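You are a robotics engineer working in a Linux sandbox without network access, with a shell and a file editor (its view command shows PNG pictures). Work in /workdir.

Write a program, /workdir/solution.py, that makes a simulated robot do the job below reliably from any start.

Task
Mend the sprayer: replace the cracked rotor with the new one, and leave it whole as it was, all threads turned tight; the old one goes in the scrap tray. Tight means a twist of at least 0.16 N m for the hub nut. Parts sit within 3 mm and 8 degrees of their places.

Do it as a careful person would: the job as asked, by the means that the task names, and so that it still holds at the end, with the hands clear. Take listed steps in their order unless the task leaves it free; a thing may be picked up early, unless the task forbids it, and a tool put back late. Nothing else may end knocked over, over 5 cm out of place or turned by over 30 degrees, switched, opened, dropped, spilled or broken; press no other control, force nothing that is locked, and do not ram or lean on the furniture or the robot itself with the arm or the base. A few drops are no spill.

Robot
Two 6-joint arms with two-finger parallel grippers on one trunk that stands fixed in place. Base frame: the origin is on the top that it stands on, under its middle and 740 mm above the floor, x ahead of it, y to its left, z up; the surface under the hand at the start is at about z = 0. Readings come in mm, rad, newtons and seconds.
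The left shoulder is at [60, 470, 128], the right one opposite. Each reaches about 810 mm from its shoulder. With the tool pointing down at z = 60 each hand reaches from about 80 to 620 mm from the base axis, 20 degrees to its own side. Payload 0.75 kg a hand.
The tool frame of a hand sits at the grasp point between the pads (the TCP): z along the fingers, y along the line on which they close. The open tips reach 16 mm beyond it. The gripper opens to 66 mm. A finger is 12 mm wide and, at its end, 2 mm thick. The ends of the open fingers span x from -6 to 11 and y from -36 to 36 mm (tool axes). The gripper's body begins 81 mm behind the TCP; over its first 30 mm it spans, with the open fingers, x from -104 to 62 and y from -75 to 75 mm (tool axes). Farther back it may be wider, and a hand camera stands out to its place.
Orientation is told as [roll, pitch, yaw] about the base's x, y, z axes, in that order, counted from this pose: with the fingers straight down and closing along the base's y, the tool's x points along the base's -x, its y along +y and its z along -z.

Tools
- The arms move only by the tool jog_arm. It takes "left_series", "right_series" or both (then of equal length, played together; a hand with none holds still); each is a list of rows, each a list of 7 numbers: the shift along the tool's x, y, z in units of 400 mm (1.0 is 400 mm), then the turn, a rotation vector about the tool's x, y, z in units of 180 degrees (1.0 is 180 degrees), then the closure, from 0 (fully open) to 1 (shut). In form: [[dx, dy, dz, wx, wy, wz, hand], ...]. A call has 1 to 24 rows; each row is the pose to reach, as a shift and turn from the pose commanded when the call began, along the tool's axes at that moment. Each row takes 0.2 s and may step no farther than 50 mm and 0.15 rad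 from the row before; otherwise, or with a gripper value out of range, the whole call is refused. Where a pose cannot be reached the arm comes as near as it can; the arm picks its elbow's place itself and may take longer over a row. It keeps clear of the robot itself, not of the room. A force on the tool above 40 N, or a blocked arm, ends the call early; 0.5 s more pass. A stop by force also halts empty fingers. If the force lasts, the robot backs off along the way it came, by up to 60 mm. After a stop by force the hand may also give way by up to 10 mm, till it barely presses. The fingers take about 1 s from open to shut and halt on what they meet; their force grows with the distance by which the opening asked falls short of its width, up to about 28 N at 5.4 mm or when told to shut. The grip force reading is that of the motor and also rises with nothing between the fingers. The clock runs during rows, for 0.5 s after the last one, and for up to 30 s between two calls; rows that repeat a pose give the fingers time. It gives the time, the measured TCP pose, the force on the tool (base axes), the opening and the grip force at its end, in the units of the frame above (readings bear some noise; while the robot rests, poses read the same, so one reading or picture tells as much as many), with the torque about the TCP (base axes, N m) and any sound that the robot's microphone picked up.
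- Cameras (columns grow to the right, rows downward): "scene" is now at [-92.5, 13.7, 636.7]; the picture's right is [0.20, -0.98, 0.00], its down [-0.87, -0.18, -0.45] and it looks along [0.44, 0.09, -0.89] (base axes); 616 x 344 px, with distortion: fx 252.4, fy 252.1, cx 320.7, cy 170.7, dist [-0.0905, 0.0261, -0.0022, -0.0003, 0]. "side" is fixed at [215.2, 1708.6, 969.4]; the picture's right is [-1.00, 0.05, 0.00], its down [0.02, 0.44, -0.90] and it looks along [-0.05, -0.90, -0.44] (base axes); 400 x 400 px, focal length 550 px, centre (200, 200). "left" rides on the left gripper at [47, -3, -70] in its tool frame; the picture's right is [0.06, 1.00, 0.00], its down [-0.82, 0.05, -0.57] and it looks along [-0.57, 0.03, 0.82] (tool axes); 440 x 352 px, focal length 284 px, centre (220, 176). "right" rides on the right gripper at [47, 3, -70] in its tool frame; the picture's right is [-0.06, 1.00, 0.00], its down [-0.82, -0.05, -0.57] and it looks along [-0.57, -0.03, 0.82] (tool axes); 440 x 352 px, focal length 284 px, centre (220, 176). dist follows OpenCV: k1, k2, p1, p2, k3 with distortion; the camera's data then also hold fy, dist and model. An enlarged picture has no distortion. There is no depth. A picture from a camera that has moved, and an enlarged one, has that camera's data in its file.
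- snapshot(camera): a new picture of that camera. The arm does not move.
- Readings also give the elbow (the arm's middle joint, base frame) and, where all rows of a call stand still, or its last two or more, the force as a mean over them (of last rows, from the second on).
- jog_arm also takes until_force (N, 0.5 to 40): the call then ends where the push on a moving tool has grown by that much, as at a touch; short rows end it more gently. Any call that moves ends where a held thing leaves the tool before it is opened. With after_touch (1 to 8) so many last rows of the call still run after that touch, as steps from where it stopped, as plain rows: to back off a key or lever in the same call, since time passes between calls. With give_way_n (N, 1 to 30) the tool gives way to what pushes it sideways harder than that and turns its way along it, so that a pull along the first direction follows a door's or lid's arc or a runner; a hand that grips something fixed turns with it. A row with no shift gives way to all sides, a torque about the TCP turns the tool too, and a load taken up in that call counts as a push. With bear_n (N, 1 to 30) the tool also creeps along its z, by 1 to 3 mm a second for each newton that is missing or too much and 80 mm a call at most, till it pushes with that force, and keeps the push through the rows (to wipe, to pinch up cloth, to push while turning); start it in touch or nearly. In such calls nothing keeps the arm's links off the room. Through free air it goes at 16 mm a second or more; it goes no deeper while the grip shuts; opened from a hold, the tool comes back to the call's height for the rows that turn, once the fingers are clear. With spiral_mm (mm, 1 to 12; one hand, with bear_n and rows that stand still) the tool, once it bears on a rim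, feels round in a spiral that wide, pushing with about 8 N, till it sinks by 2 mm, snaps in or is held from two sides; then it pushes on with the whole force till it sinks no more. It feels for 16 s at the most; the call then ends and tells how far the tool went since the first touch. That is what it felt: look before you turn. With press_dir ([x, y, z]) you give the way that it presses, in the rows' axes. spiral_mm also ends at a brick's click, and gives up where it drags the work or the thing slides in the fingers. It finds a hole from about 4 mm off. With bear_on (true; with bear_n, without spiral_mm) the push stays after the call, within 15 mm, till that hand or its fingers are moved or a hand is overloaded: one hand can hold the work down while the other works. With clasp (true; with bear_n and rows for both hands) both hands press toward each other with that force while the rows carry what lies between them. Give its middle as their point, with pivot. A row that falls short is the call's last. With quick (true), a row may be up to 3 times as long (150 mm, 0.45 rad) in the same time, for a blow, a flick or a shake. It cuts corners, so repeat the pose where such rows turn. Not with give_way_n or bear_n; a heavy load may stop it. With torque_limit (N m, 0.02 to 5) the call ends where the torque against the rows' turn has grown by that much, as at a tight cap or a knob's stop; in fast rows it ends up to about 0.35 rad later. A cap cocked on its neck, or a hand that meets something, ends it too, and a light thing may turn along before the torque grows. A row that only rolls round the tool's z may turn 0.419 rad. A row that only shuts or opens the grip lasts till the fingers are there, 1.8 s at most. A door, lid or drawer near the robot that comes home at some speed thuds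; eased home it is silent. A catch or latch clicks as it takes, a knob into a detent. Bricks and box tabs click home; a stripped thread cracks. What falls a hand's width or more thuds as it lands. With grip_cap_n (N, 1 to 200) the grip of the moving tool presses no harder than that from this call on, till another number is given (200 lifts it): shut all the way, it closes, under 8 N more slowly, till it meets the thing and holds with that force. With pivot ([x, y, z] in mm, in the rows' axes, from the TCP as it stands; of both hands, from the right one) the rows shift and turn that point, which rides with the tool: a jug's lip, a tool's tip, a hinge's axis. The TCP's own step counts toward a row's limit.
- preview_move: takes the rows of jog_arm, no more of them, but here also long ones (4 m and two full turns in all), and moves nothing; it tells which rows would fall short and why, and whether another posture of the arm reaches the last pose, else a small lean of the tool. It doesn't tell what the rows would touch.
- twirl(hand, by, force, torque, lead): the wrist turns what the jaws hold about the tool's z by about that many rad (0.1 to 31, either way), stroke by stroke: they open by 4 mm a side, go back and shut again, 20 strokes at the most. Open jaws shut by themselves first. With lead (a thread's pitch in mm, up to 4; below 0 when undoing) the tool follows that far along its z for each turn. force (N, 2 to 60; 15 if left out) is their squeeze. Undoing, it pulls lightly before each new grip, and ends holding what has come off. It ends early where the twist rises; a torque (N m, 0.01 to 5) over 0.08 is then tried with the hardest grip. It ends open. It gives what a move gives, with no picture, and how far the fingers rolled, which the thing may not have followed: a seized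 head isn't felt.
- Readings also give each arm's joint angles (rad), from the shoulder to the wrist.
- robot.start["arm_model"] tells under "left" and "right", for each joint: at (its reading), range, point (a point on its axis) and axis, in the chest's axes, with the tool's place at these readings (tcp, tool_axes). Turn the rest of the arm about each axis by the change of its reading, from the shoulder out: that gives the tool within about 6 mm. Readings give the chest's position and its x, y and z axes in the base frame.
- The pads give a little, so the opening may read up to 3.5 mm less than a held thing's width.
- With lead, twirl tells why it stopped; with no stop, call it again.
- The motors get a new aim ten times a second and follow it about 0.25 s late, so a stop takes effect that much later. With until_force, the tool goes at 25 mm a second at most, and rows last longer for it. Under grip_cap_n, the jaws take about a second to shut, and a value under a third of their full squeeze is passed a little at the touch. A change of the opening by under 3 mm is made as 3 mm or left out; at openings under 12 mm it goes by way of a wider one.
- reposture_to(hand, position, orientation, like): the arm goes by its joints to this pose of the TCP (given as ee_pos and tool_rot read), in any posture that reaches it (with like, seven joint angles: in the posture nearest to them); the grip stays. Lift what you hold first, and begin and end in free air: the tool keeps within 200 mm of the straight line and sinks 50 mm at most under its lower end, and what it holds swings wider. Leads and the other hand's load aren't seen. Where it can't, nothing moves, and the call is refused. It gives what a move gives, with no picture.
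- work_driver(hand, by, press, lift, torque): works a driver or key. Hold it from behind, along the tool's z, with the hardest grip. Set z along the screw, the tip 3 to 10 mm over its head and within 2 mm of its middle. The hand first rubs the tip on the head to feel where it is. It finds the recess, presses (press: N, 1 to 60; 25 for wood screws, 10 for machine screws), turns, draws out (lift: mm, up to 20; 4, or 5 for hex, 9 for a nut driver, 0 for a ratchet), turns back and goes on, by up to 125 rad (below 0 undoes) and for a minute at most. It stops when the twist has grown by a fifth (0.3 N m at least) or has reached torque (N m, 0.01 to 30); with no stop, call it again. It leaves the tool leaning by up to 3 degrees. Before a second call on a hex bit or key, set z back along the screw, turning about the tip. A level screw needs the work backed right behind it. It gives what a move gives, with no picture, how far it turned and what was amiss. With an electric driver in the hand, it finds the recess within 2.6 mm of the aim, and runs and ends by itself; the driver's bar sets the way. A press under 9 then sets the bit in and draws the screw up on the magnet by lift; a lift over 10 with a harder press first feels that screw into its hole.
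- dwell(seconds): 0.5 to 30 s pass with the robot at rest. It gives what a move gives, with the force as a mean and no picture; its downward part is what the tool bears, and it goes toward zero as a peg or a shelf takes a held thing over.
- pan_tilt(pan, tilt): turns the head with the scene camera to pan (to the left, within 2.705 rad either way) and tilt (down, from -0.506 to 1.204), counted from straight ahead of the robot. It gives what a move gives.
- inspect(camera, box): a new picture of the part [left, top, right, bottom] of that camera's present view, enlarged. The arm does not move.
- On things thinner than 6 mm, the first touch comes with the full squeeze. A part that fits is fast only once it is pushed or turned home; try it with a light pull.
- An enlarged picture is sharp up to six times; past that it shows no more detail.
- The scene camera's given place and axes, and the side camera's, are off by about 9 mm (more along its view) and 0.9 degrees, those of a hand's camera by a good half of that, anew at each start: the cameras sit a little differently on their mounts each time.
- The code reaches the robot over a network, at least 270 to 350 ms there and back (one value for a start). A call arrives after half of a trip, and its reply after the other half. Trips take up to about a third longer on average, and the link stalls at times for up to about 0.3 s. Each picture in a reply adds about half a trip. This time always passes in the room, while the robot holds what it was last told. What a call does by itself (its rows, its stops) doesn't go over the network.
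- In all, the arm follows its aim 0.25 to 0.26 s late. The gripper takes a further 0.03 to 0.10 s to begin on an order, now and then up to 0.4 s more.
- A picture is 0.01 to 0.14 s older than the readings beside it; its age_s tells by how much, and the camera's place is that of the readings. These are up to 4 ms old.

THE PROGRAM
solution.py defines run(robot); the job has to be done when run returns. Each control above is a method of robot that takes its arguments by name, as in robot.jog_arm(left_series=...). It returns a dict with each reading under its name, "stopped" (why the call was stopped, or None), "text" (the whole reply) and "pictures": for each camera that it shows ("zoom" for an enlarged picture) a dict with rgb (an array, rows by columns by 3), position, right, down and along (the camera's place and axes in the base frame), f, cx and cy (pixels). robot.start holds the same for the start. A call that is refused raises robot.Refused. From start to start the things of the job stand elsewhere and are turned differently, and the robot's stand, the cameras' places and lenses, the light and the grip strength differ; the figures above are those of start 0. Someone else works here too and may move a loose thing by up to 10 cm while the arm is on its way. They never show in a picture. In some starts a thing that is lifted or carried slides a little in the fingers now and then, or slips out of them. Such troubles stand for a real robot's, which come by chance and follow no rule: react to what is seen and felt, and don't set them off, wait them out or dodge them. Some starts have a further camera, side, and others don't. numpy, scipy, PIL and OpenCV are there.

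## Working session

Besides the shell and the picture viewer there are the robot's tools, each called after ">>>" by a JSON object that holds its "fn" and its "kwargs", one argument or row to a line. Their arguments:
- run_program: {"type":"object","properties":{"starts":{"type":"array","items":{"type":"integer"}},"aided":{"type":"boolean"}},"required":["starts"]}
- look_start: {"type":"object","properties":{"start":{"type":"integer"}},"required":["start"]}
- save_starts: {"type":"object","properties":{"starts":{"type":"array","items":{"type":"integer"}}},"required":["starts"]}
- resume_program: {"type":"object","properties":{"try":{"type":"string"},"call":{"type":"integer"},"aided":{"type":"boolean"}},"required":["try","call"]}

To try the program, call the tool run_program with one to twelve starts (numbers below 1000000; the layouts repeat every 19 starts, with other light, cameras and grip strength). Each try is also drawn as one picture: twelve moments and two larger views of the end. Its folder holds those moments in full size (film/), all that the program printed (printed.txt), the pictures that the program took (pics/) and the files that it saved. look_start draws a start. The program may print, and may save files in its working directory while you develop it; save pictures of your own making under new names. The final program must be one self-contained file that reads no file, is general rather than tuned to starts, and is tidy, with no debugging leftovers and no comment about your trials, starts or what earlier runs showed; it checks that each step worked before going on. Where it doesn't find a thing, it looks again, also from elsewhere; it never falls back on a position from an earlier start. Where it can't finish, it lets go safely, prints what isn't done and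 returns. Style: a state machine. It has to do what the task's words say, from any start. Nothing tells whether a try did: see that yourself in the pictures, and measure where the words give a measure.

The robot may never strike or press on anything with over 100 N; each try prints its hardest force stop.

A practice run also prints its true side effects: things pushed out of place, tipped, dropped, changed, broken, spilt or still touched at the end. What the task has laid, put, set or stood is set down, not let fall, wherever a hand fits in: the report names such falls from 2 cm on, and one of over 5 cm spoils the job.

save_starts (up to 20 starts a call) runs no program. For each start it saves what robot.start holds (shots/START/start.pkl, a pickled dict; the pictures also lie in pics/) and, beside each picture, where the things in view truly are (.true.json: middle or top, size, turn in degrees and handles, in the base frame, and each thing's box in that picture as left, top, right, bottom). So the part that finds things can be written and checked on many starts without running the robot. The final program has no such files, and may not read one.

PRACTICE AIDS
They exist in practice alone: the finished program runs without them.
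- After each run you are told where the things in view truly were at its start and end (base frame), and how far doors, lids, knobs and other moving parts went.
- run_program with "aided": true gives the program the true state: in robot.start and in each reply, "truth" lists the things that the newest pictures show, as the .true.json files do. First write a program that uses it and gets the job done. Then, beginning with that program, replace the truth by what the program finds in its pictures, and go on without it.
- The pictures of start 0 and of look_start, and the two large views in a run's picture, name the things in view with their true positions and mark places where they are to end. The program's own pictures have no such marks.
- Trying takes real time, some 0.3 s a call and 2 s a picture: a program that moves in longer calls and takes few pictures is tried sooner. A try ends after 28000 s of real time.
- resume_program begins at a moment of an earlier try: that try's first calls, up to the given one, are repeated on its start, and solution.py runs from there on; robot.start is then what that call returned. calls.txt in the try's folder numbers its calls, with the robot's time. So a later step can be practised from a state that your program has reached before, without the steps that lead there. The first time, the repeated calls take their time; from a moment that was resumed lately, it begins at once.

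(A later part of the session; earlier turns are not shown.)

View /workdir/runs/033_start223/film.png

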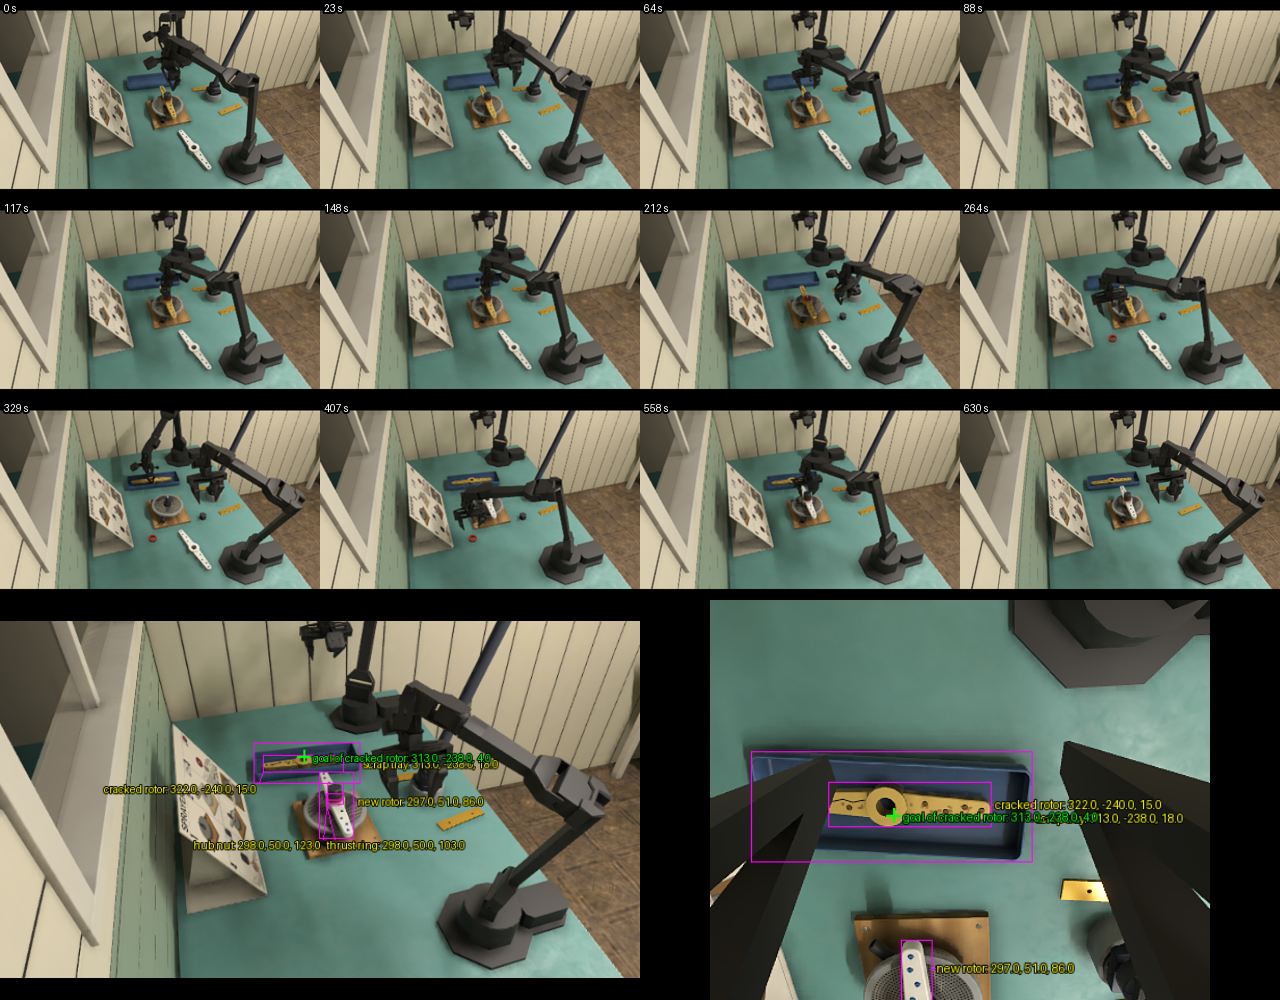

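View /workdir/runs/033_start221/film.png

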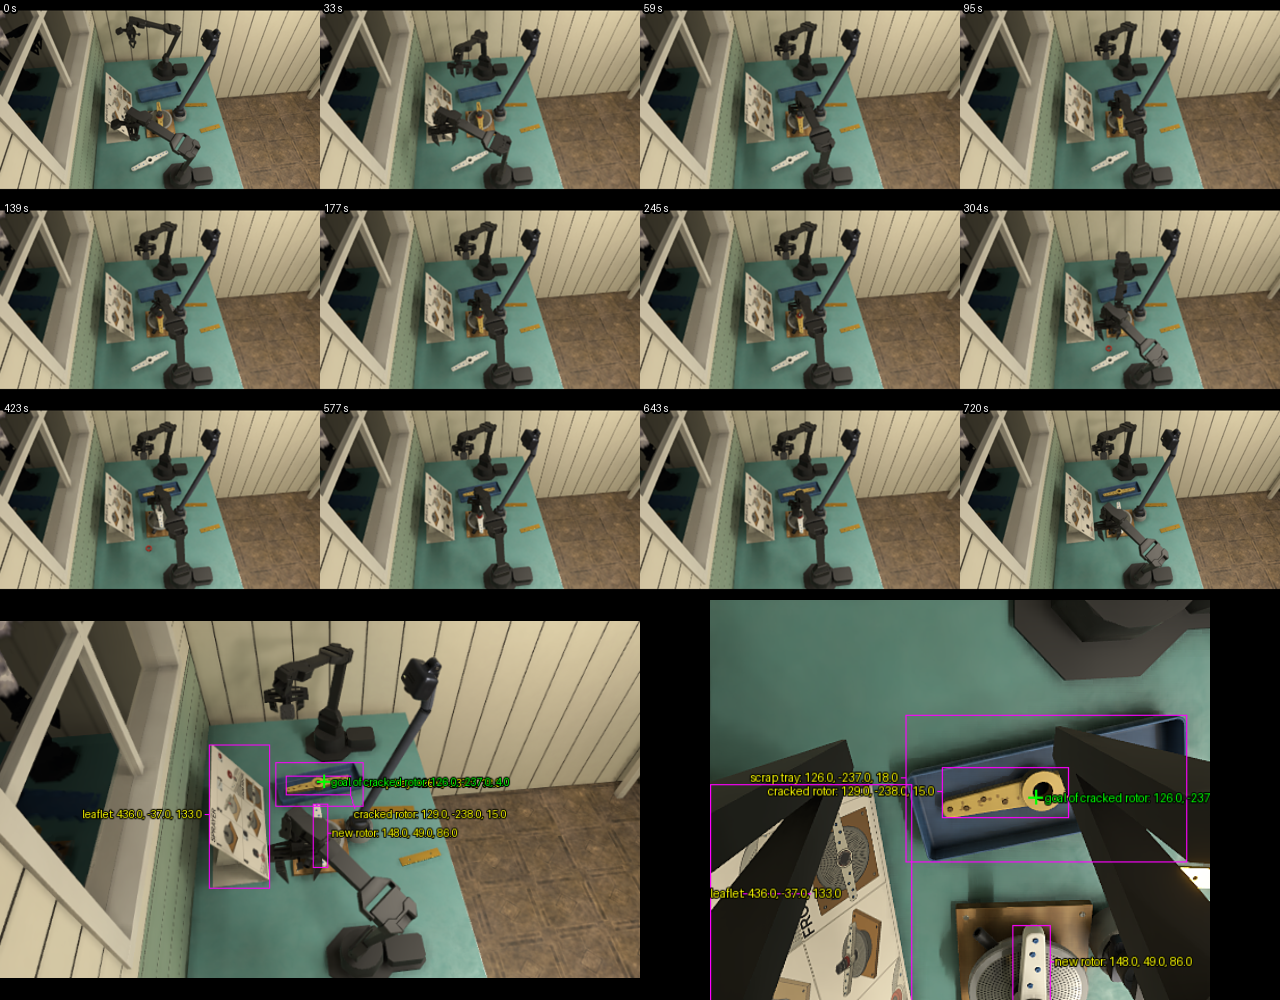

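>>> {"fn": "run_program", "kwargs": {
  "starts": [225,226,227,228,229,230,231,232,233,234,235,236]
}}

```text
start 225: the program ran to its end; ended at 746 s after 432 calls; force stops 0; side effects: none; picture: runs/034_start225/film.png
truly, at the start (base frame, mm): new rotor middle [88.0, 242.0, 11.0], turned 25.0 degrees; thrust ring middle [198.0, 50.0, 103.0], turned -90.0 degrees; hub nut middle [198.0, 50.0, 123.0], turned -90.0 degrees; cracked rotor middle [198.0, 50.0, 86.0], turned -90.0 degrees; wash scrap tray top [83.0, -260.0, 4.0], turned -20.0 degrees; leaflet middle [481.0, 93.0, 133.0], turned -92.0 degrees; scrap tray middle [83.0, -260.0, 18.0], turned -20.0 degrees
truly, at the end (base frame, mm): new rotor middle [199.0, 50.0, 86.0], turned 87.0 degrees; thrust ring middle [198.0, 50.0, 103.0], turned -107.0 degrees; hub nut middle [198.0, 50.0, 123.0], turned 174.0 degrees; cracked rotor middle [80.0, -256.0, 15.0], turned -21.0 degrees; wash scrap tray top [83.0, -260.0, 4.0], turned -20.0 degrees; scrap tray middle [83.0, -260.0, 18.0], turned -20.0 degrees; leaflet middle [481.0, 93.0, 133.0], turned -92.0 degrees
The hub nut is on its seat, tightened to a reading of 0.43 N m.
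The sprayer is mended.

start 226: the program ran to its end; ended at 669 s after 403 calls; force stops 0; side effects: none; picture: runs/034_start226/film.png
truly, at the start (base frame, mm): new rotor middle [403.0, 285.0, 11.0], turned 160.0 degrees; thrust ring middle [398.0, 50.0, 103.0], turned -90.0 degrees; hub nut middle [398.0, 50.0, 123.0], turned -90.0 degrees; cracked rotor middle [398.0, 50.0, 86.0], turned -90.0 degrees; wash scrap tray top [360.0, -307.0, 4.0], turned 10.0 degrees; long chime bar middle [108.0, -90.0, 3.0], turned -95.0 degrees; scrap tray middle [360.0, -307.0, 18.0], turned 10.0 degrees; short chime bar middle [48.0, 130.0, 3.0], turned -79.0 degrees
truly, at the end (base frame, mm): new rotor middle [398.0, 51.0, 86.0], turned 90.0 degrees; thrust ring middle [399.0, 50.0, 103.0], turned -98.0 degrees; hub nut middle [398.0, 50.0, 123.0], turned -47.0 degrees; cracked rotor middle [366.0, -308.0, 15.0], turned -170.0 degrees; wash scrap tray top [360.0, -307.0, 4.0], turned 10.0 degrees; scrap tray middle [360.0, -307.0, 18.0], turned 10.0 degrees; short chime bar middle [48.0, 130.0, 3.0], turned -79.0 degrees; long chime bar middle [108.0, -90.0, 3.0], turned -95.0 degrees
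The hub nut is on its seat, tightened to a reading of 0.56 N m.
The sprayer is mended.

start 227: the program ran to its end; ended at 668 s after 399 calls; force stops 0; side effects: none; picture: runs/034_start227/film.png
truly, at the start (base frame, mm): new rotor middle [35.0, 282.0, 11.0], turned -16.0 degrees; thrust ring middle [198.0, 50.0, 103.0], turned -90.0 degrees; hub nut middle [198.0, 50.0, 123.0], turned -90.0 degrees; cracked rotor middle [198.0, 50.0, 86.0], turned -90.0 degrees; wash scrap tray top [179.0, -273.0, 4.0], turned 0.0 degrees; leaflet middle [455.0, 46.0, 133.0], turned -74.0 degrees; scrap tray middle [179.0, -273.0, 18.0], turned 0.0 degrees
truly, at the end (base frame, mm): new rotor middle [199.0, 49.0, 86.0], turned -90.0 degrees; thrust ring middle [197.0, 49.0, 103.0], turned -90.0 degrees; hub nut middle [198.0, 50.0, 123.0], turned 129.0 degrees; cracked rotor middle [183.0, -274.0, 15.0], turned -180.0 degrees; wash scrap tray top [179.0, -273.0, 4.0], turned 0.0 degrees; scrap tray middle [179.0, -273.0, 18.0], turned 0.0 degrees; leaflet middle [455.0, 46.0, 133.0], turned -74.0 degrees
The hub nut is on its seat, tightened to a reading of 0.51 N m.
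The sprayer is mended.

start 228: the program ran to its end; ended at 682 s after 415 calls; force stops 0; side effects: none; picture: runs/034_start228/film.png
truly, at the start (base frame, mm): new rotor middle [204.0, 319.0, 11.0], turned 64.0 degrees; thrust ring middle [198.0, 50.0, 103.0], turned -90.0 degrees; hub nut middle [198.0, 50.0, 123.0], turned -90.0 degrees; cracked rotor middle [198.0, 50.0, 86.0], turned -90.0 degrees; wash scrap tray top [185.0, -268.0, 4.0], turned -11.0 degrees; leaflet middle [430.0, 59.0, 133.0], turned -90.0 degrees; scrap tray middle [185.0, -268.0, 18.0], turned -11.0 degrees
truly, at the end (base frame, mm): new rotor middle [198.0, 51.0, 86.0], turned 90.0 degrees; thrust ring middle [198.0, 51.0, 103.0], turned -90.0 degrees; hub nut middle [198.0, 50.0, 123.0], turned -144.0 degrees; cracked rotor middle [177.0, -266.0, 15.0], turned -12.0 degrees; wash scrap tray top [185.0, -268.0, 4.0], turned -11.0 degrees; scrap tray middle [185.0, -268.0, 18.0], turned -11.0 degrees; leaflet middle [430.0, 59.0, 133.0], turned -90.0 degrees
The hub nut is on its seat, tightened to a reading of 0.47 N m.
The sprayer is mended.

start 229: the program ran to its end; ended at 636 s after 365 calls; force stops 0; side effects: none; picture: runs/034_start229/film.png
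truly, at the start (base frame, mm): new rotor middle [378.0, 343.0, 11.0], turned 57.0 degrees; thrust ring middle [398.0, 50.0, 103.0], turned -90.0 degrees; hub nut middle [398.0, 50.0, 123.0], turned -90.0 degrees; cracked rotor middle [398.0, 50.0, 86.0], turned -90.0 degrees; wash scrap tray top [330.0, -260.0, 4.0], turned 22.0 degrees; scrap tray middle [330.0, -260.0, 18.0], turned 22.0 degrees; long chime bar middle [108.0, -90.0, 3.0], turned -95.0 degrees; short chime bar middle [48.0, 130.0, 3.0], turned -79.0 degrees; leaflet middle [675.0, 41.0, 133.0], turned -78.0 degrees
truly, at the end (base frame, mm): new rotor middle [397.0, 50.0, 86.0], turned 91.0 degrees; thrust ring middle [398.0, 50.0, 103.0], turned -90.0 degrees; hub nut middle [398.0, 50.0, 123.0], turned -54.0 degrees; cracked rotor middle [325.0, -261.0, 15.0], turned -158.0 degrees; wash scrap tray top [330.0, -260.0, 4.0], turned 22.0 degrees; scrap tray middle [330.0, -260.0, 18.0], turned 22.0 degrees; long chime bar middle [108.0, -90.0, 3.0], turned -95.0 degrees; short chime bar middle [48.0, 130.0, 3.0], turned -79.0 degrees
The hub nut is on its seat, tightened to a reading of 0.66 N m.
The sprayer is mended.

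start 230: the program ran to its end; ended at 743 s after 455 calls; force stops 0; side effects: none; picture: runs/034_start230/film.png
truly, at the start (base frame, mm): new rotor middle [131.0, 286.0, 11.0], turned -11.0 degrees; hub nut middle [198.0, 50.0, 123.0], turned -90.0 degrees; cracked rotor middle [198.0, 50.0, 86.0], turned -90.0 degrees; wash scrap tray top [189.0, -195.0, 4.0], turned -15.0 degrees; leaflet middle [495.0, -53.0, 133.0], turned -88.0 degrees; scrap tray middle [189.0, -195.0, 18.0], turned -15.0 degrees
truly, at the end (base frame, mm): new rotor middle [199.0, 50.0, 86.0], turned -90.0 degrees; thrust ring middle [198.0, 51.0, 103.0], turned -92.0 degrees; hub nut middle [198.0, 50.0, 123.0], turned -100.0 degrees; cracked rotor middle [185.0, -194.0, 15.0], turned -16.0 degrees; wash scrap tray top [189.0, -195.0, 4.0], turned -15.0 degrees; scrap tray middle [189.0, -195.0, 18.0], turned -15.0 degrees
The hub nut is on its seat, tightened to a reading of 0.60 N m.
The sprayer is mended.

start 231: the program ran to its end; ended at 676 s after 386 calls; force stops 0; side effects: none; picture: runs/034_start231/film.png
truly, at the start (base frame, mm): new rotor middle [271.0, 228.0, 11.0], turned 3.0 degrees; thrust ring middle [298.0, 50.0, 103.0], turned -90.0 degrees; hub nut middle [298.0, 50.0, 123.0], turned -90.0 degrees; cracked rotor middle [298.0, 50.0, 86.0], turned -90.0 degrees; wash scrap tray top [289.0, -256.0, 4.0], turned 15.0 degrees; scrap tray middle [289.0, -256.0, 18.0], turned 15.0 degrees; leaflet middle [563.0, 152.0, 133.0], turned -95.0 degrees; long chime bar middle [8.0, -90.0, 3.0], turned -95.0 degrees
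truly, at the end (base frame, mm): new rotor middle [298.0, 51.0, 86.0], turned 90.0 degrees; thrust ring middle [298.0, 51.0, 103.0], turned -90.0 degrees; hub nut middle [298.0, 50.0, 123.0], turned 123.0 degrees; cracked rotor middle [292.0, -256.0, 15.0], turned -165.0 degrees; wash scrap tray top [289.0, -256.0, 4.0], turned 15.0 degrees; scrap tray middle [289.0, -256.0, 18.0], turned 15.0 degrees
The hub nut is on its seat, tightened to a reading of 0.43 N m.
The sprayer is mended.

start 232: the program ran to its end; ended at 693 s after 424 calls; force stops 0; side effects: none; picture: runs/034_start232/film.png
truly, at the start (base frame, mm): new rotor middle [68.0, 253.0, 11.0], turned 53.0 degrees; thrust ring middle [198.0, 50.0, 103.0], turned -90.0 degrees; hub nut middle [198.0, 50.0, 123.0], turned -90.0 degrees; cracked rotor middle [198.0, 50.0, 86.0], turned -90.0 degrees; leaflet middle [509.0, 124.0, 133.0], turned -94.0 degrees; scrap tray middle [119.0, -221.0, 18.0], turned 1.0 degrees
truly, at the end (base frame, mm): new rotor middle [197.0, 50.0, 86.0], turned 90.0 degrees; thrust ring middle [198.0, 50.0, 103.0], turned -74.0 degrees; hub nut middle [198.0, 50.0, 123.0], turned 83.0 degrees; cracked rotor middle [120.0, -222.0, 15.0], turned -179.0 degrees; wash scrap tray top [119.0, -221.0, 4.0], turned 1.0 degrees; scrap tray middle [119.0, -221.0, 18.0], turned 1.0 degrees; leaflet middle [509.0, 124.0, 133.0], turned -94.0 degrees
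The hub nut is on its seat, tightened to a reading of 0.43 N m.
The sprayer is mended.

start 233: the program ran to its end; ended at 625 s after 377 calls; force stops 0; side effects: none; picture: runs/034_start233/film.png
truly, at the start (base frame, mm): new rotor middle [225.0, 367.0, 11.0], turned 66.0 degrees; thrust ring middle [298.0, 50.0, 103.0], turned -90.0 degrees; hub nut middle [298.0, 50.0, 123.0], turned -90.0 degrees; cracked rotor middle [298.0, 50.0, 86.0], turned -90.0 degrees; wash scrap tray top [318.0, -241.0, 4.0], turned 14.0 degrees; scrap tray middle [318.0, -241.0, 18.0], turned 14.0 degrees; leaflet middle [599.0, 161.0, 133.0], turned -93.0 degrees; long chime bar middle [8.0, -90.0, 3.0], turned -95.0 degrees
truly, at the end (base frame, mm): new rotor middle [298.0, 49.0, 86.0], turned 90.0 degrees; thrust ring middle [298.0, 49.0, 103.0], turned -91.0 degrees; hub nut middle [298.0, 50.0, 123.0], turned 82.0 degrees; cracked rotor middle [311.0, -246.0, 15.0], turned -166.0 degrees; wash scrap tray top [318.0, -241.0, 4.0], turned 14.0 degrees; scrap tray middle [318.0, -241.0, 18.0], turned 14.0 degrees
The hub nut is on its seat, tightened to a reading of 0.53 N m.
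The sprayer is mended.

start 234: the program ran to its end; ended at 729 s after 423 calls; force stops 0; side effects: none; picture: runs/034_start234/film.png
truly, at the start (base frame, mm): new rotor middle [264.0, 307.0, 11.0], turned -119.0 degrees; thrust ring middle [298.0, 50.0, 103.0], turned -90.0 degrees; hub nut middle [298.0, 50.0, 123.0], turned -90.0 degrees; cracked rotor middle [298.0, 50.0, 86.0], turned -90.0 degrees; wash scrap tray top [329.0, -302.0, 4.0], turned 8.0 degrees; leaflet middle [520.0, 156.0, 133.0], turned -81.0 degrees; scrap tray middle [329.0, -302.0, 18.0], turned 8.0 degrees; long chime bar middle [8.0, -90.0, 3.0], turned -95.0 degrees
truly, at the end (base frame, mm): new rotor middle [298.0, 51.0, 86.0], turned -90.0 degrees; thrust ring middle [298.0, 49.0, 103.0], turned 74.0 degrees; hub nut middle [298.0, 50.0, 123.0], turned -143.0 degrees; cracked rotor middle [333.0, -302.0, 15.0], turned -172.0 degrees; wash scrap tray top [329.0, -302.0, 4.0], turned 8.0 degrees; scrap tray middle [329.0, -302.0, 18.0], turned 8.0 degrees; leaflet middle [520.0, 156.0, 133.0], turned -81.0 degrees
tighten_nut: the hub nut is not seen where it should be
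The hub nut is on its seat, tightened to a reading of 0.70 N m.
The sprayer is mended.

start 235: the program ran to its end; ended at 646 s after 374 calls; force stops 0; side effects: none; picture: runs/034_start235/film.png
truly, at the start (base frame, mm): new rotor middle [180.0, 338.0, 11.0], turned -174.0 degrees; thrust ring middle [248.0, 50.0, 103.0], turned -90.0 degrees; hub nut middle [248.0, 50.0, 123.0], turned -90.0 degrees; cracked rotor middle [248.0, 50.0, 86.0], turned -90.0 degrees; wash scrap tray top [187.0, -236.0, 4.0], turned -5.0 degrees; leaflet middle [563.0, 66.0, 133.0], turned -88.0 degrees; scrap tray middle [187.0, -236.0, 18.0], turned -5.0 degrees
truly, at the end (base frame, mm): new rotor middle [249.0, 49.0, 86.0], turned -90.0 degrees; thrust ring middle [249.0, 49.0, 103.0], turned -81.0 degrees; hub nut middle [248.0, 50.0, 123.0], turned 111.0 degrees; cracked rotor middle [197.0, -238.0, 15.0], turned -5.0 degrees; wash scrap tray top [187.0, -236.0, 4.0], turned -5.0 degrees; scrap tray middle [187.0, -236.0, 18.0], turned -5.0 degrees
The hub nut is on its seat, tightened to a reading of 0.50 N m.
The sprayer is mended.

start 236: the program ran to its end; ended at 638 s after 380 calls; force stops 0; side effects: none; picture: runs/034_start236/film.png
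truly, at the start (base frame, mm): new rotor middle [253.0, 338.0, 11.0], turned -107.0 degrees; thrust ring middle [398.0, 50.0, 103.0], turned -90.0 degrees; hub nut middle [398.0, 50.0, 123.0], turned -90.0 degrees; cracked rotor middle [398.0, 50.0, 86.0], turned -90.0 degrees; wash scrap tray top [511.0, -235.0, 4.0], turned 1.0 degrees; long chime bar middle [108.0, -90.0, 3.0], turned -95.0 degrees; short chime bar middle [48.0, 130.0, 3.0], turned -79.0 degrees; scrap tray middle [511.0, -235.0, 18.0], turned 1.0 degrees; leaflet middle [658.0, 121.0, 133.0], turned -88.0 degrees
truly, at the end (base frame, mm): new rotor middle [398.0, 51.0, 86.0], turned -90.0 degrees; thrust ring middle [398.0, 51.0, 103.0], turned -90.0 degrees; hub nut middle [398.0, 50.0, 123.0], turned -52.0 degrees; cracked rotor middle [513.0, -233.0, 15.0], turned -179.0 degrees; wash scrap tray top [510.0, -236.0, 4.0], turned 1.0 degrees; short chime bar middle [48.0, 130.0, 3.0], turned -79.0 degrees; long chime bar middle [108.0, -90.0, 3.0], turned -95.0 degrees; scrap tray middle [510.0, -236.0, 18.0], turned 1.0 degrees
The hub nut is on its seat, tightened to a reading of 0.45 N m.
The sprayer is mended.
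```

```bash
cd /workdir && tail -95 runs/034_start234/calls.txt | awk '{printf "%s:%s:%s  ", $1,$2,$4} END{print ""}'; ls runs/034_start234/pics | grep png | tail -22 | tr '\n' ' '
```

```text
329:555.3:jog_arm  330:558.2:jog_arm  331:560.5:jog_arm  332:560.9:snapshot  333:564.9:jog_arm  334:566.0:jog_arm  335:567.0:jog_arm  336:568.7:jog_arm  337:572.2:jog_arm  338:574.5:jog_arm  339:574.8:snapshot  340:578.5:jog_arm  341:579.6:jog_arm  342:580.7:jog_arm  343:581.9:jog_arm  344:582.9:jog_arm  345:584.0:jog_arm  346:585.0:jog_arm  347:586.7:jog_arm  348:590.2:jog_arm  349:592.5:jog_arm  350:592.8:snapshot  351:597.1:jog_arm  352:598.2:jog_arm  353:599.3:jog_arm  354:600.9:jog_arm  355:604.4:jog_arm  356:605.9:jog_arm  357:606.2:snapshot  358:610.3:jog_arm  359:612.0:jog_arm  360:615.4:jog_arm  361:616.9:jog_arm  362:617.3:snapshot  363:621.1:jog_arm  364:622.2:jog_arm  365:623.3:jog_arm  366:624.4:jog_arm  367:626.1:jog_arm  368:629.6:jog_arm  369:632.1:jog_arm  370:632.5:snapshot  371:636.5:jog_arm  372:637.5:jog_arm  373:638.6:jog_arm  374:639.7:jog_arm  375:640.7:jog_arm  376:641.8:jog_arm  377:643.5:jog_arm  378:649.2:jog_arm  379:651.5:jog_arm  380:652.0:snapshot  381:656.1:jog_arm  382:657.4:jog_arm  383:658.4:jog_arm  384:660.1:jog_arm  385:662.5:jog_arm  386:664.2:jog_arm  387:665.9:jog_arm  388:667.6:jog_arm  389:669.3:jog_arm  390:671.0:jog_arm  391:672.8:jog_arm  392:674.4:jog_arm  393:676.1:jog_arm  394:676.5:snapshot  395:677.6:snapshot  396:680.6:jog_arm  397:682.5:jog_arm  398:686.5:jog_arm  399:687.9:jog_arm  400:688.3:snapshot  401:689.1:snapshot  402:692.3:jog_arm  403:692.6:snapshot  404:695.6:jog_arm  405:696.8:jog_arm  406:697.9:jog_arm  407:699.0:jog_arm  408:700.0:jog_arm  409:701.1:jog_arm  410:702.8:jog_arm  411:704.0:jog_arm  412:705.7:jog_arm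  413:707.3:jog_arm  414:709.0:jog_arm  415:710.7:jog_arm  416:711.1:snapshot  417:712.9:jog_arm  418:715.2:jog_arm  419:720.5:jog_arm  420:722.2:jog_arm  421:723.9:jog_arm  422:724.2:snapshot  423:728.5:jog_arm  
343_left.png 348_left.png 355_left.png 361_left.png 363_left.png 365_left.png 367_left.png 373_left.png 377_left.png 384_left.png 396_left.png 403_left.png 409_left.png 417_left.png 428_left.png 442_left.png 443_left.png 449_left.png 450_left.png 452_left.png 465_left.png 472_left.png 
```

```bash
cd /workdir && python3 -c "
from PIL import Image
names=['428','442','443','449','452','465']
ims=[Image.open('runs/034_start234/pics/%s_left.png'%n).convert('RGB') for n in names]
W,H=ims[0].size
o=Image.new('RGB',(W*3,H*2))
for i,m in enumerate(ims): o.paste(m,((i%3)*W,(i//3)*H))
o.save('v/a.png')"
```

```text
(no output)
```

View /workdir/v/a.png

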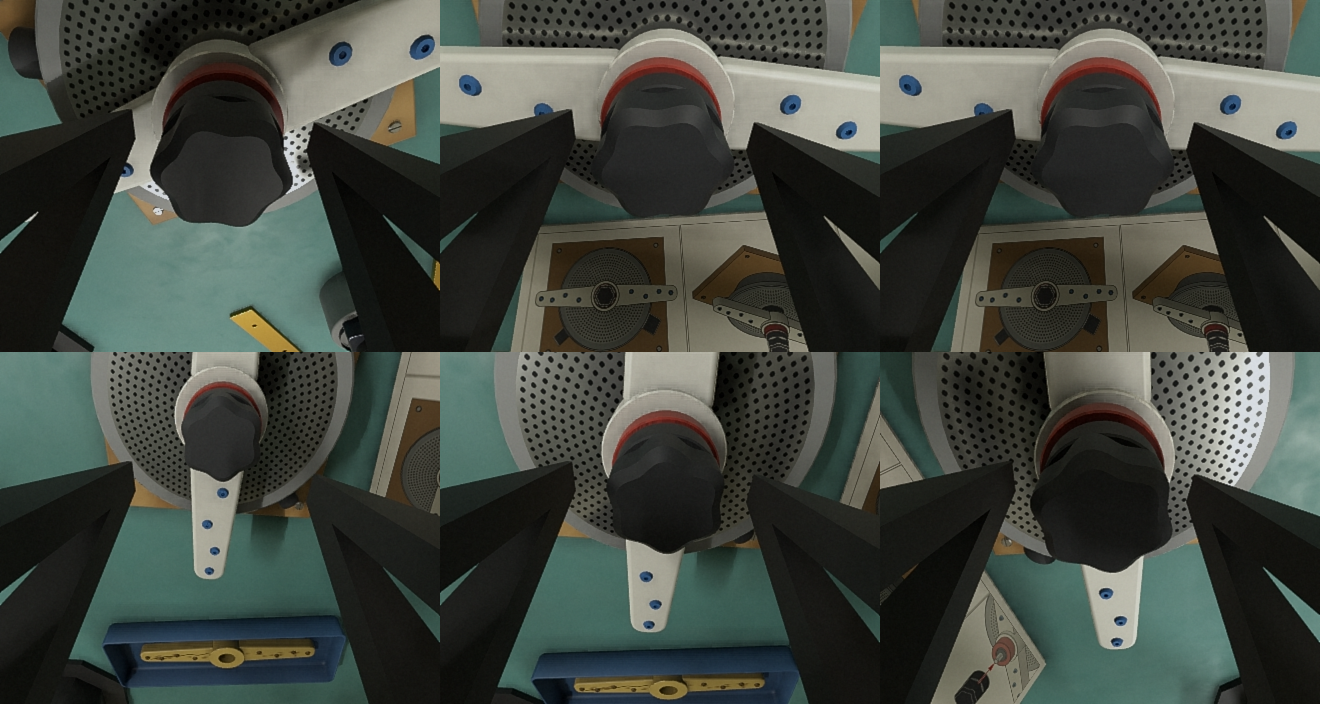

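>>> {"fn": "run_program", "kwargs": {
  "starts": [237,238,239,240,241,242,243,244,245,246,247,248]
}}

```text
start 237: the program ran to its end; ended at 743 s after 433 calls; force stops 0; side effects: none; picture: runs/035_start237/film.png
truly, at the start (base frame, mm): new rotor middle [389.0, 226.0, 11.0], turned 169.0 degrees; thrust ring middle [398.0, 50.0, 103.0], turned -90.0 degrees; hub nut middle [398.0, 50.0, 123.0], turned -90.0 degrees; cracked rotor middle [398.0, 50.0, 86.0], turned -90.0 degrees; wash scrap tray top [469.0, -293.0, 4.0], turned 5.0 degrees; long chime bar middle [108.0, -90.0, 3.0], turned -95.0 degrees; short chime bar middle [48.0, 130.0, 3.0], turned -79.0 degrees; scrap tray middle [469.0, -293.0, 18.0], turned 5.0 degrees; leaflet middle [708.0, 48.0, 133.0], turned -90.0 degrees
truly, at the end (base frame, mm): new rotor middle [397.0, 51.0, 86.0], turned 90.0 degrees; thrust ring middle [397.0, 51.0, 103.0], turned -89.0 degrees; hub nut middle [398.0, 50.0, 123.0], turned -53.0 degrees; cracked rotor middle [469.0, -293.0, 15.0], turned -174.0 degrees; wash scrap tray top [469.0, -293.0, 4.0], turned 5.0 degrees; scrap tray middle [469.0, -293.0, 18.0], turned 5.0 degrees; short chime bar middle [48.0, 130.0, 3.0], turned -79.0 degrees; long chime bar middle [108.0, -90.0, 3.0], turned -95.0 degrees
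fit_new_rotor: the new rotor slipped out of the left hand
fit_new_rotor: the new rotor slipped out of the left hand
The hub nut is on its seat, tightened to a reading of 0.43 N m.
The sprayer is mended.

start 238: the program ran to its end; ended at 660 s after 385 calls; force stops 0; side effects: none; picture: runs/035_start238/film.png
truly, at the start (base frame, mm): new rotor middle [45.0, 274.0, 11.0], turned -136.0 degrees; hub nut middle [198.0, 0.0, 123.0], turned -90.0 degrees; cracked rotor middle [198.0, 0.0, 86.0], turned -90.0 degrees; wash scrap tray top [186.0, -228.0, 4.0], turned 6.0 degrees; leaflet middle [458.0, 115.0, 133.0], turned -101.0 degrees; scrap tray middle [186.0, -228.0, 18.0], turned 6.0 degrees
truly, at the end (base frame, mm): new rotor middle [197.0, 1.0, 86.0], turned -90.0 degrees; thrust ring middle [198.0, 1.0, 103.0], turned -90.0 degrees; hub nut middle [198.0, 0.0, 123.0], turned 116.0 degrees; cracked rotor middle [192.0, -228.0, 15.0], turned -175.0 degrees; wash scrap tray top [186.0, -228.0, 4.0], turned 6.0 degrees; scrap tray middle [186.0, -228.0, 18.0], turned 6.0 degrees; leaflet middle [458.0, 115.0, 133.0], turned -101.0 degrees
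The hub nut is on its seat, tightened to a reading of 0.50 N m.
The sprayer is mended.

start 239: the program ran to its end; ended at 636 s after 374 calls; force stops 0; side effects: none; picture: runs/035_start239/film.png
truly, at the start (base frame, mm): new rotor middle [203.0, 312.0, 11.0], turned 20.0 degrees; thrust ring middle [198.0, 50.0, 103.0], turned -90.0 degrees; hub nut middle [198.0, 50.0, 123.0], turned -90.0 degrees; cracked rotor middle [198.0, 50.0, 86.0], turned -90.0 degrees; leaflet middle [508.0, 55.0, 133.0], turned -92.0 degrees
truly, at the end (base frame, mm): new rotor middle [198.0, 50.0, 86.0], turned 90.0 degrees; thrust ring middle [198.0, 51.0, 103.0], turned -108.0 degrees; hub nut middle [198.0, 50.0, 123.0], turned -60.0 degrees; cracked rotor middle [49.0, -235.0, 15.0], turned -7.0 degrees; wash scrap tray top [59.0, -233.0, 4.0], turned -7.0 degrees; scrap tray middle [59.0, -233.0, 18.0], turned -7.0 degrees
The hub nut is on its seat, tightened to a reading of 0.62 N m.
The sprayer is mended.

start 240: the program ran to its end; ended at 663 s after 387 calls; force stops 0; side effects: none; picture: runs/035_start240/film.png
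truly, at the start (base frame, mm): new rotor middle [237.0, 333.0, 11.0], turned -157.0 degrees; thrust ring middle [148.0, 50.0, 103.0], turned -90.0 degrees; hub nut middle [148.0, 50.0, 123.0], turned -90.0 degrees; cracked rotor middle [148.0, 50.0, 86.0], turned -90.0 degrees; wash scrap tray top [126.0, -237.0, 4.0], turned 10.0 degrees; leaflet middle [436.0, -37.0, 133.0], turned -88.0 degrees; scrap tray middle [126.0, -237.0, 18.0], turned 10.0 degrees
truly, at the end (base frame, mm): new rotor middle [147.0, 51.0, 86.0], turned -90.0 degrees; thrust ring middle [147.0, 51.0, 103.0], turned -90.0 degrees; hub nut middle [148.0, 50.0, 123.0], turned -98.0 degrees; cracked rotor middle [126.0, -237.0, 15.0], turned -170.0 degrees; wash scrap tray top [126.0, -237.0, 4.0], turned 10.0 degrees; scrap tray middle [126.0, -237.0, 18.0], turned 10.0 degrees; leaflet middle [436.0, -37.0, 133.0], turned -88.0 degrees
The hub nut is on its seat, tightened to a reading of 0.49 N m.
The sprayer is mended.

start 241: the program ran to its end; ended at 651 s after 382 calls; force stops 0; side effects: none; picture: runs/035_start241/film.png
truly, at the start (base frame, mm): new rotor middle [241.0, 342.0, 11.0], turned -156.0 degrees; thrust ring middle [298.0, 50.0, 103.0], turned -90.0 degrees; hub nut middle [298.0, 50.0, 123.0], turned -90.0 degrees; cracked rotor middle [298.0, 50.0, 86.0], turned -90.0 degrees; leaflet middle [566.0, 73.0, 133.0], turned -102.0 degrees; scrap tray middle [199.0, -280.0, 18.0], turned -9.0 degrees; long chime bar middle [8.0, -90.0, 3.0], turned -95.0 degrees
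truly, at the end (base frame, mm): new rotor middle [299.0, 51.0, 86.0], turned -90.0 degrees; thrust ring middle [299.0, 51.0, 103.0], turned -90.0 degrees; hub nut middle [298.0, 50.0, 123.0], turned 121.0 degrees; cracked rotor middle [191.0, -279.0, 15.0], turned -9.0 degrees; wash scrap tray top [199.0, -280.0, 4.0], turned -9.0 degrees; scrap tray middle [199.0, -280.0, 18.0], turned -9.0 degrees
The hub nut is on its seat, tightened to a reading of 0.51 N m.
The sprayer is mended.

start 242: the program ran to its end; ended at 630 s after 396 calls; force stops 0; side effects: none; picture: runs/035_start242/film.png
truly, at the start (base frame, mm): new rotor middle [249.0, 336.0, 11.0], turned 103.0 degrees; thrust ring middle [298.0, 50.0, 103.0], turned -90.0 degrees; hub nut middle [298.0, 50.0, 123.0], turned -90.0 degrees; cracked rotor middle [298.0, 50.0, 86.0], turned -90.0 degrees; wash scrap tray top [313.0, -238.0, 4.0], turned -6.0 degrees; scrap tray middle [313.0, -238.0, 18.0], turned -6.0 degrees; long chime bar middle [8.0, -90.0, 3.0], turned -95.0 degrees; leaflet middle [622.0, 38.0, 133.0], turned -89.0 degrees
truly, at the end (base frame, mm): new rotor middle [298.0, 51.0, 86.0], turned 90.0 degrees; thrust ring middle [297.0, 51.0, 103.0], turned -90.0 degrees; hub nut middle [298.0, 50.0, 123.0], turned -161.0 degrees; cracked rotor middle [306.0, -236.0, 15.0], turned -6.0 degrees; wash scrap tray top [313.0, -238.0, 4.0], turned -6.0 degrees; scrap tray middle [313.0, -238.0, 18.0], turned -6.0 degrees
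The hub nut is on its seat, tightened to a reading of 0.48 N m.
The sprayer is mended.

start 243: the program ran to its end; ended at 667 s after 407 calls; force stops 0; side effects: none; picture: runs/035_start243/film.png
truly, at the start (base frame, mm): new rotor middle [294.0, 335.0, 11.0], turned 102.0 degrees; thrust ring middle [298.0, 50.0, 103.0], turned -90.0 degrees; hub nut middle [298.0, 50.0, 123.0], turned -90.0 degrees; cracked rotor middle [298.0, 50.0, 86.0], turned -90.0 degrees; leaflet middle [557.0, 55.0, 133.0], turned -103.0 degrees; scrap tray middle [219.0, -228.0, 18.0], turned 14.0 degrees
truly, at the end (base frame, mm): new rotor middle [298.0, 51.0, 86.0], turned 90.0 degrees; thrust ring middle [299.0, 50.0, 103.0], turned -89.0 degrees; hub nut middle [298.0, 50.0, 123.0], turned -58.0 degrees; cracked rotor middle [219.0, -229.0, 15.0], turned -165.0 degrees; wash scrap tray top [219.0, -228.0, 4.0], turned 14.0 degrees; scrap tray middle [219.0, -228.0, 18.0], turned 14.0 degrees
The hub nut is on its seat, tightened to a reading of 0.44 N m.
The sprayer is mended.

start 244: the program ran to its end; ended at 648 s after 384 calls; force stops 0; side effects: none; picture: runs/035_start244/film.png
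truly, at the start (base frame, mm): new rotor middle [88.0, 242.0, 11.0], turned 25.0 degrees; thrust ring middle [198.0, 50.0, 103.0], turned -90.0 degrees; hub nut middle [198.0, 50.0, 123.0], turned -90.0 degrees; cracked rotor middle [198.0, 50.0, 86.0], turned -90.0 degrees; wash scrap tray top [83.0, -260.0, 4.0], turned -20.0 degrees; leaflet middle [481.0, 93.0, 133.0], turned -92.0 degrees; scrap tray middle [83.0, -260.0, 18.0], turned -20.0 degrees
truly, at the end (base frame, mm): new rotor middle [198.0, 50.0, 86.0], turned 90.0 degrees; thrust ring middle [198.0, 51.0, 103.0], turned -105.0 degrees; hub nut middle [198.0, 50.0, 123.0], turned -68.0 degrees; cracked rotor middle [80.0, -257.0, 15.0], turned -20.0 degrees; wash scrap tray top [83.0, -260.0, 4.0], turned -20.0 degrees; scrap tray middle [83.0, -260.0, 18.0], turned -20.0 degrees; leaflet middle [481.0, 93.0, 133.0], turned -92.0 degrees
The hub nut is on its seat, tightened to a reading of 0.44 N m.
The sprayer is mended.

start 245: the program ran to its end; ended at 742 s after 463 calls; force stops 0; side effects: none; picture: runs/035_start245/film.png
truly, at the start (base frame, mm): new rotor middle [403.0, 285.0, 11.0], turned 160.0 degrees; thrust ring middle [398.0, 50.0, 103.0], turned -90.0 degrees; hub nut middle [398.0, 50.0, 123.0], turned -90.0 degrees; cracked rotor middle [398.0, 50.0, 86.0], turned -90.0 degrees; wash scrap tray top [360.0, -307.0, 4.0], turned 10.0 degrees; long chime bar middle [108.0, -90.0, 3.0], turned -95.0 degrees; scrap tray middle [360.0, -307.0, 18.0], turned 10.0 degrees; short chime bar middle [48.0, 130.0, 3.0], turned -79.0 degrees
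truly, at the end (base frame, mm): new rotor middle [398.0, 49.0, 86.0], turned 90.0 degrees; thrust ring middle [399.0, 49.0, 103.0], turned -91.0 degrees; hub nut middle [398.0, 50.0, 123.0], turned 117.0 degrees; cracked rotor middle [361.0, -308.0, 15.0], turned -170.0 degrees; wash scrap tray top [360.0, -307.0, 4.0], turned 10.0 degrees; scrap tray middle [360.0, -307.0, 18.0], turned 10.0 degrees; short chime bar middle [48.0, 130.0, 3.0], turned -79.0 degrees; long chime bar middle [108.0, -90.0, 3.0], turned -95.0 degrees
The hub nut is on its seat, tightened to a reading of 0.56 N m.
The sprayer is mended.

start 246: the program ran to its end; ended at 676 s after 414 calls; force stops 0; side effects: none; picture: runs/035_start246/film.png
truly, at the start (base frame, mm): new rotor middle [35.0, 282.0, 11.0], turned -16.0 degrees; thrust ring middle [198.0, 50.0, 103.0], turned -90.0 degrees; hub nut middle [198.0, 50.0, 123.0], turned -90.0 degrees; cracked rotor middle [198.0, 50.0, 86.0], turned -90.0 degrees; wash scrap tray top [179.0, -273.0, 4.0], turned 0.0 degrees; leaflet middle [455.0, 46.0, 133.0], turned -74.0 degrees; scrap tray middle [179.0, -273.0, 18.0], turned 0.0 degrees
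truly, at the end (base frame, mm): new rotor middle [198.0, 51.0, 86.0], turned -90.0 degrees; thrust ring middle [197.0, 50.0, 103.0], turned -45.0 degrees; hub nut middle [198.0, 50.0, 123.0], turned 128.0 degrees; cracked rotor middle [181.0, -275.0, 15.0], turned -179.0 degrees; wash scrap tray top [179.0, -273.0, 4.0], turned 0.0 degrees; scrap tray middle [179.0, -273.0, 18.0], turned 0.0 degrees; leaflet middle [455.0, 46.0, 133.0], turned -74.0 degrees
The hub nut is on its seat, tightened to a reading of 0.47 N m.
The sprayer is mended.

start 247: the program ran to its end; ended at 666 s after 395 calls; force stops 0; side effects: none; picture: runs/035_start247/film.png
truly, at the start (base frame, mm): new rotor middle [204.0, 319.0, 11.0], turned 64.0 degrees; thrust ring middle [198.0, 50.0, 103.0], turned -90.0 degrees; hub nut middle [198.0, 50.0, 123.0], turned -90.0 degrees; cracked rotor middle [198.0, 50.0, 86.0], turned -90.0 degrees; leaflet middle [430.0, 59.0, 133.0], turned -90.0 degrees; scrap tray middle [185.0, -268.0, 18.0], turned -11.0 degrees
truly, at the end (base frame, mm): new rotor middle [197.0, 50.0, 86.0], turned 89.0 degrees; thrust ring middle [198.0, 51.0, 103.0], turned -76.0 degrees; hub nut middle [198.0, 50.0, 123.0], turned 123.0 degrees; cracked rotor middle [177.0, -270.0, 15.0], turned -11.0 degrees; wash scrap tray top [185.0, -268.0, 4.0], turned -11.0 degrees; scrap tray middle [185.0, -268.0, 18.0], turned -11.0 degrees; leaflet middle [430.0, 59.0, 133.0], turned -90.0 degrees
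The hub nut is on its seat, tightened to a reading of 0.54 N m.
The sprayer is mended.

start 248: the program ran to its end; ended at 600 s after 349 calls; force stops 0; side effects: none; picture: runs/035_start248/film.png
truly, at the start (base frame, mm): new rotor middle [378.0, 343.0, 11.0], turned 57.0 degrees; thrust ring middle [398.0, 50.0, 103.0], turned -90.0 degrees; hub nut middle [398.0, 50.0, 123.0], turned -90.0 degrees; cracked rotor middle [398.0, 50.0, 86.0], turned -90.0 degrees; wash scrap tray top [330.0, -260.0, 4.0], turned 22.0 degrees; scrap tray middle [330.0, -260.0, 18.0], turned 22.0 degrees; long chime bar middle [108.0, -90.0, 3.0], turned -95.0 degrees; short chime bar middle [48.0, 130.0, 3.0], turned -79.0 degrees; leaflet middle [675.0, 41.0, 133.0], turned -78.0 degrees
truly, at the end (base frame, mm): new rotor middle [398.0, 51.0, 86.0], turned 90.0 degrees; thrust ring middle [398.0, 51.0, 103.0], turned -90.0 degrees; hub nut middle [398.0, 50.0, 123.0], turned -56.0 degrees; cracked rotor middle [326.0, -265.0, 15.0], turned -157.0 degrees; wash scrap tray top [331.0, -263.0, 4.0], turned 23.0 degrees; scrap tray middle [331.0, -263.0, 18.0], turned 23.0 degrees; long chime bar middle [108.0, -90.0, 3.0], turned -95.0 degrees; short chime bar middle [48.0, 130.0, 3.0], turned -79.0 degrees
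The hub nut is on its seat, tightened to a reading of 0.48 N m.
The sprayer is mended.
```

```bash
cd /workdir && python3 -c "
import glob
from PIL import Image, ImageDraw
runs=sorted(glob.glob('runs/035_start*'))
o=Image.new('RGB',(330*4,264*3))
for i,r in enumerate(runs):
    f=sorted(glob.glob(r+'/pics/*_left.png'),key=lambda p:int(p.split('/')[-1].split('_')[0]))[-1]
    m=Image.open(f).convert('RGB').resize((330,264)); ImageDraw.Draw(m).text((4,4),r[-3:],fill=(255,255,0))
    o.paste(m,((i%4)*330,(i//4)*264))
o.save('v/a.png')"
```

```text
(no output)
```

View /workdir/v/a.png

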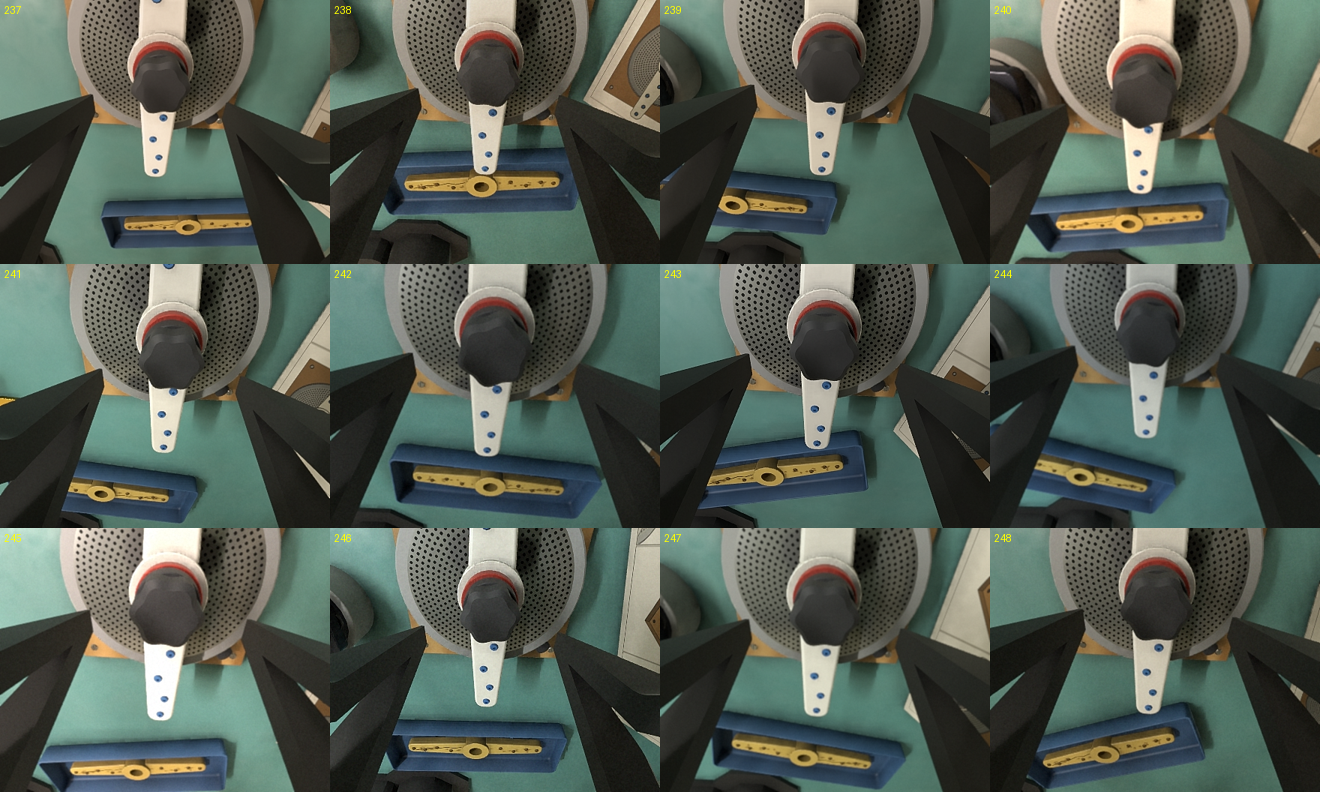

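```bash
cd /workdir && for r in runs/03[1345]_start*; do cmp -s $r/solution.py solution.py || echo "DIFFERS $r"; done; ls -d runs/03[1345]_start* | wc -l; grep -v -e "^The hub nut is on" -e "^The sprayer is mended" -e '^$' runs/03[1345]_start*/printed.txt; grep -l "The sprayer is mended" runs/03[1345]_start*/printed.txt | wc -l; grep -ho "reading of [0-9.]*" runs/03[1345]_start*/printed.txt | sort | sed -n '1p;$p'; grep -n -E "open\(|truth|pickle|import os" solution.py
```

```text
48
runs/031_start207/printed.txt:scrap_old_rotor: the cracked rotor slipped out of the right hand
runs/033_start214/printed.txt:scrap_old_rotor: the cracked rotor slipped out of the right hand
runs/033_start214/printed.txt:scrap_old_rotor: the cracked rotor slipped out of the right hand
runs/033_start221/printed.txt:scrap_old_rotor: the cracked rotor slipped out of the right hand
runs/033_start223/printed.txt:park_ring: the thrust ring slipped out of the left hand
runs/034_start234/printed.txt:tighten_nut: the hub nut is not seen where it should be
runs/035_start237/printed.txt:fit_new_rotor: the new rotor slipped out of the left hand
runs/035_start237/printed.txt:fit_new_rotor: the new rotor slipped out of the left hand
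48
reading of 0.43
reading of 0.70
```

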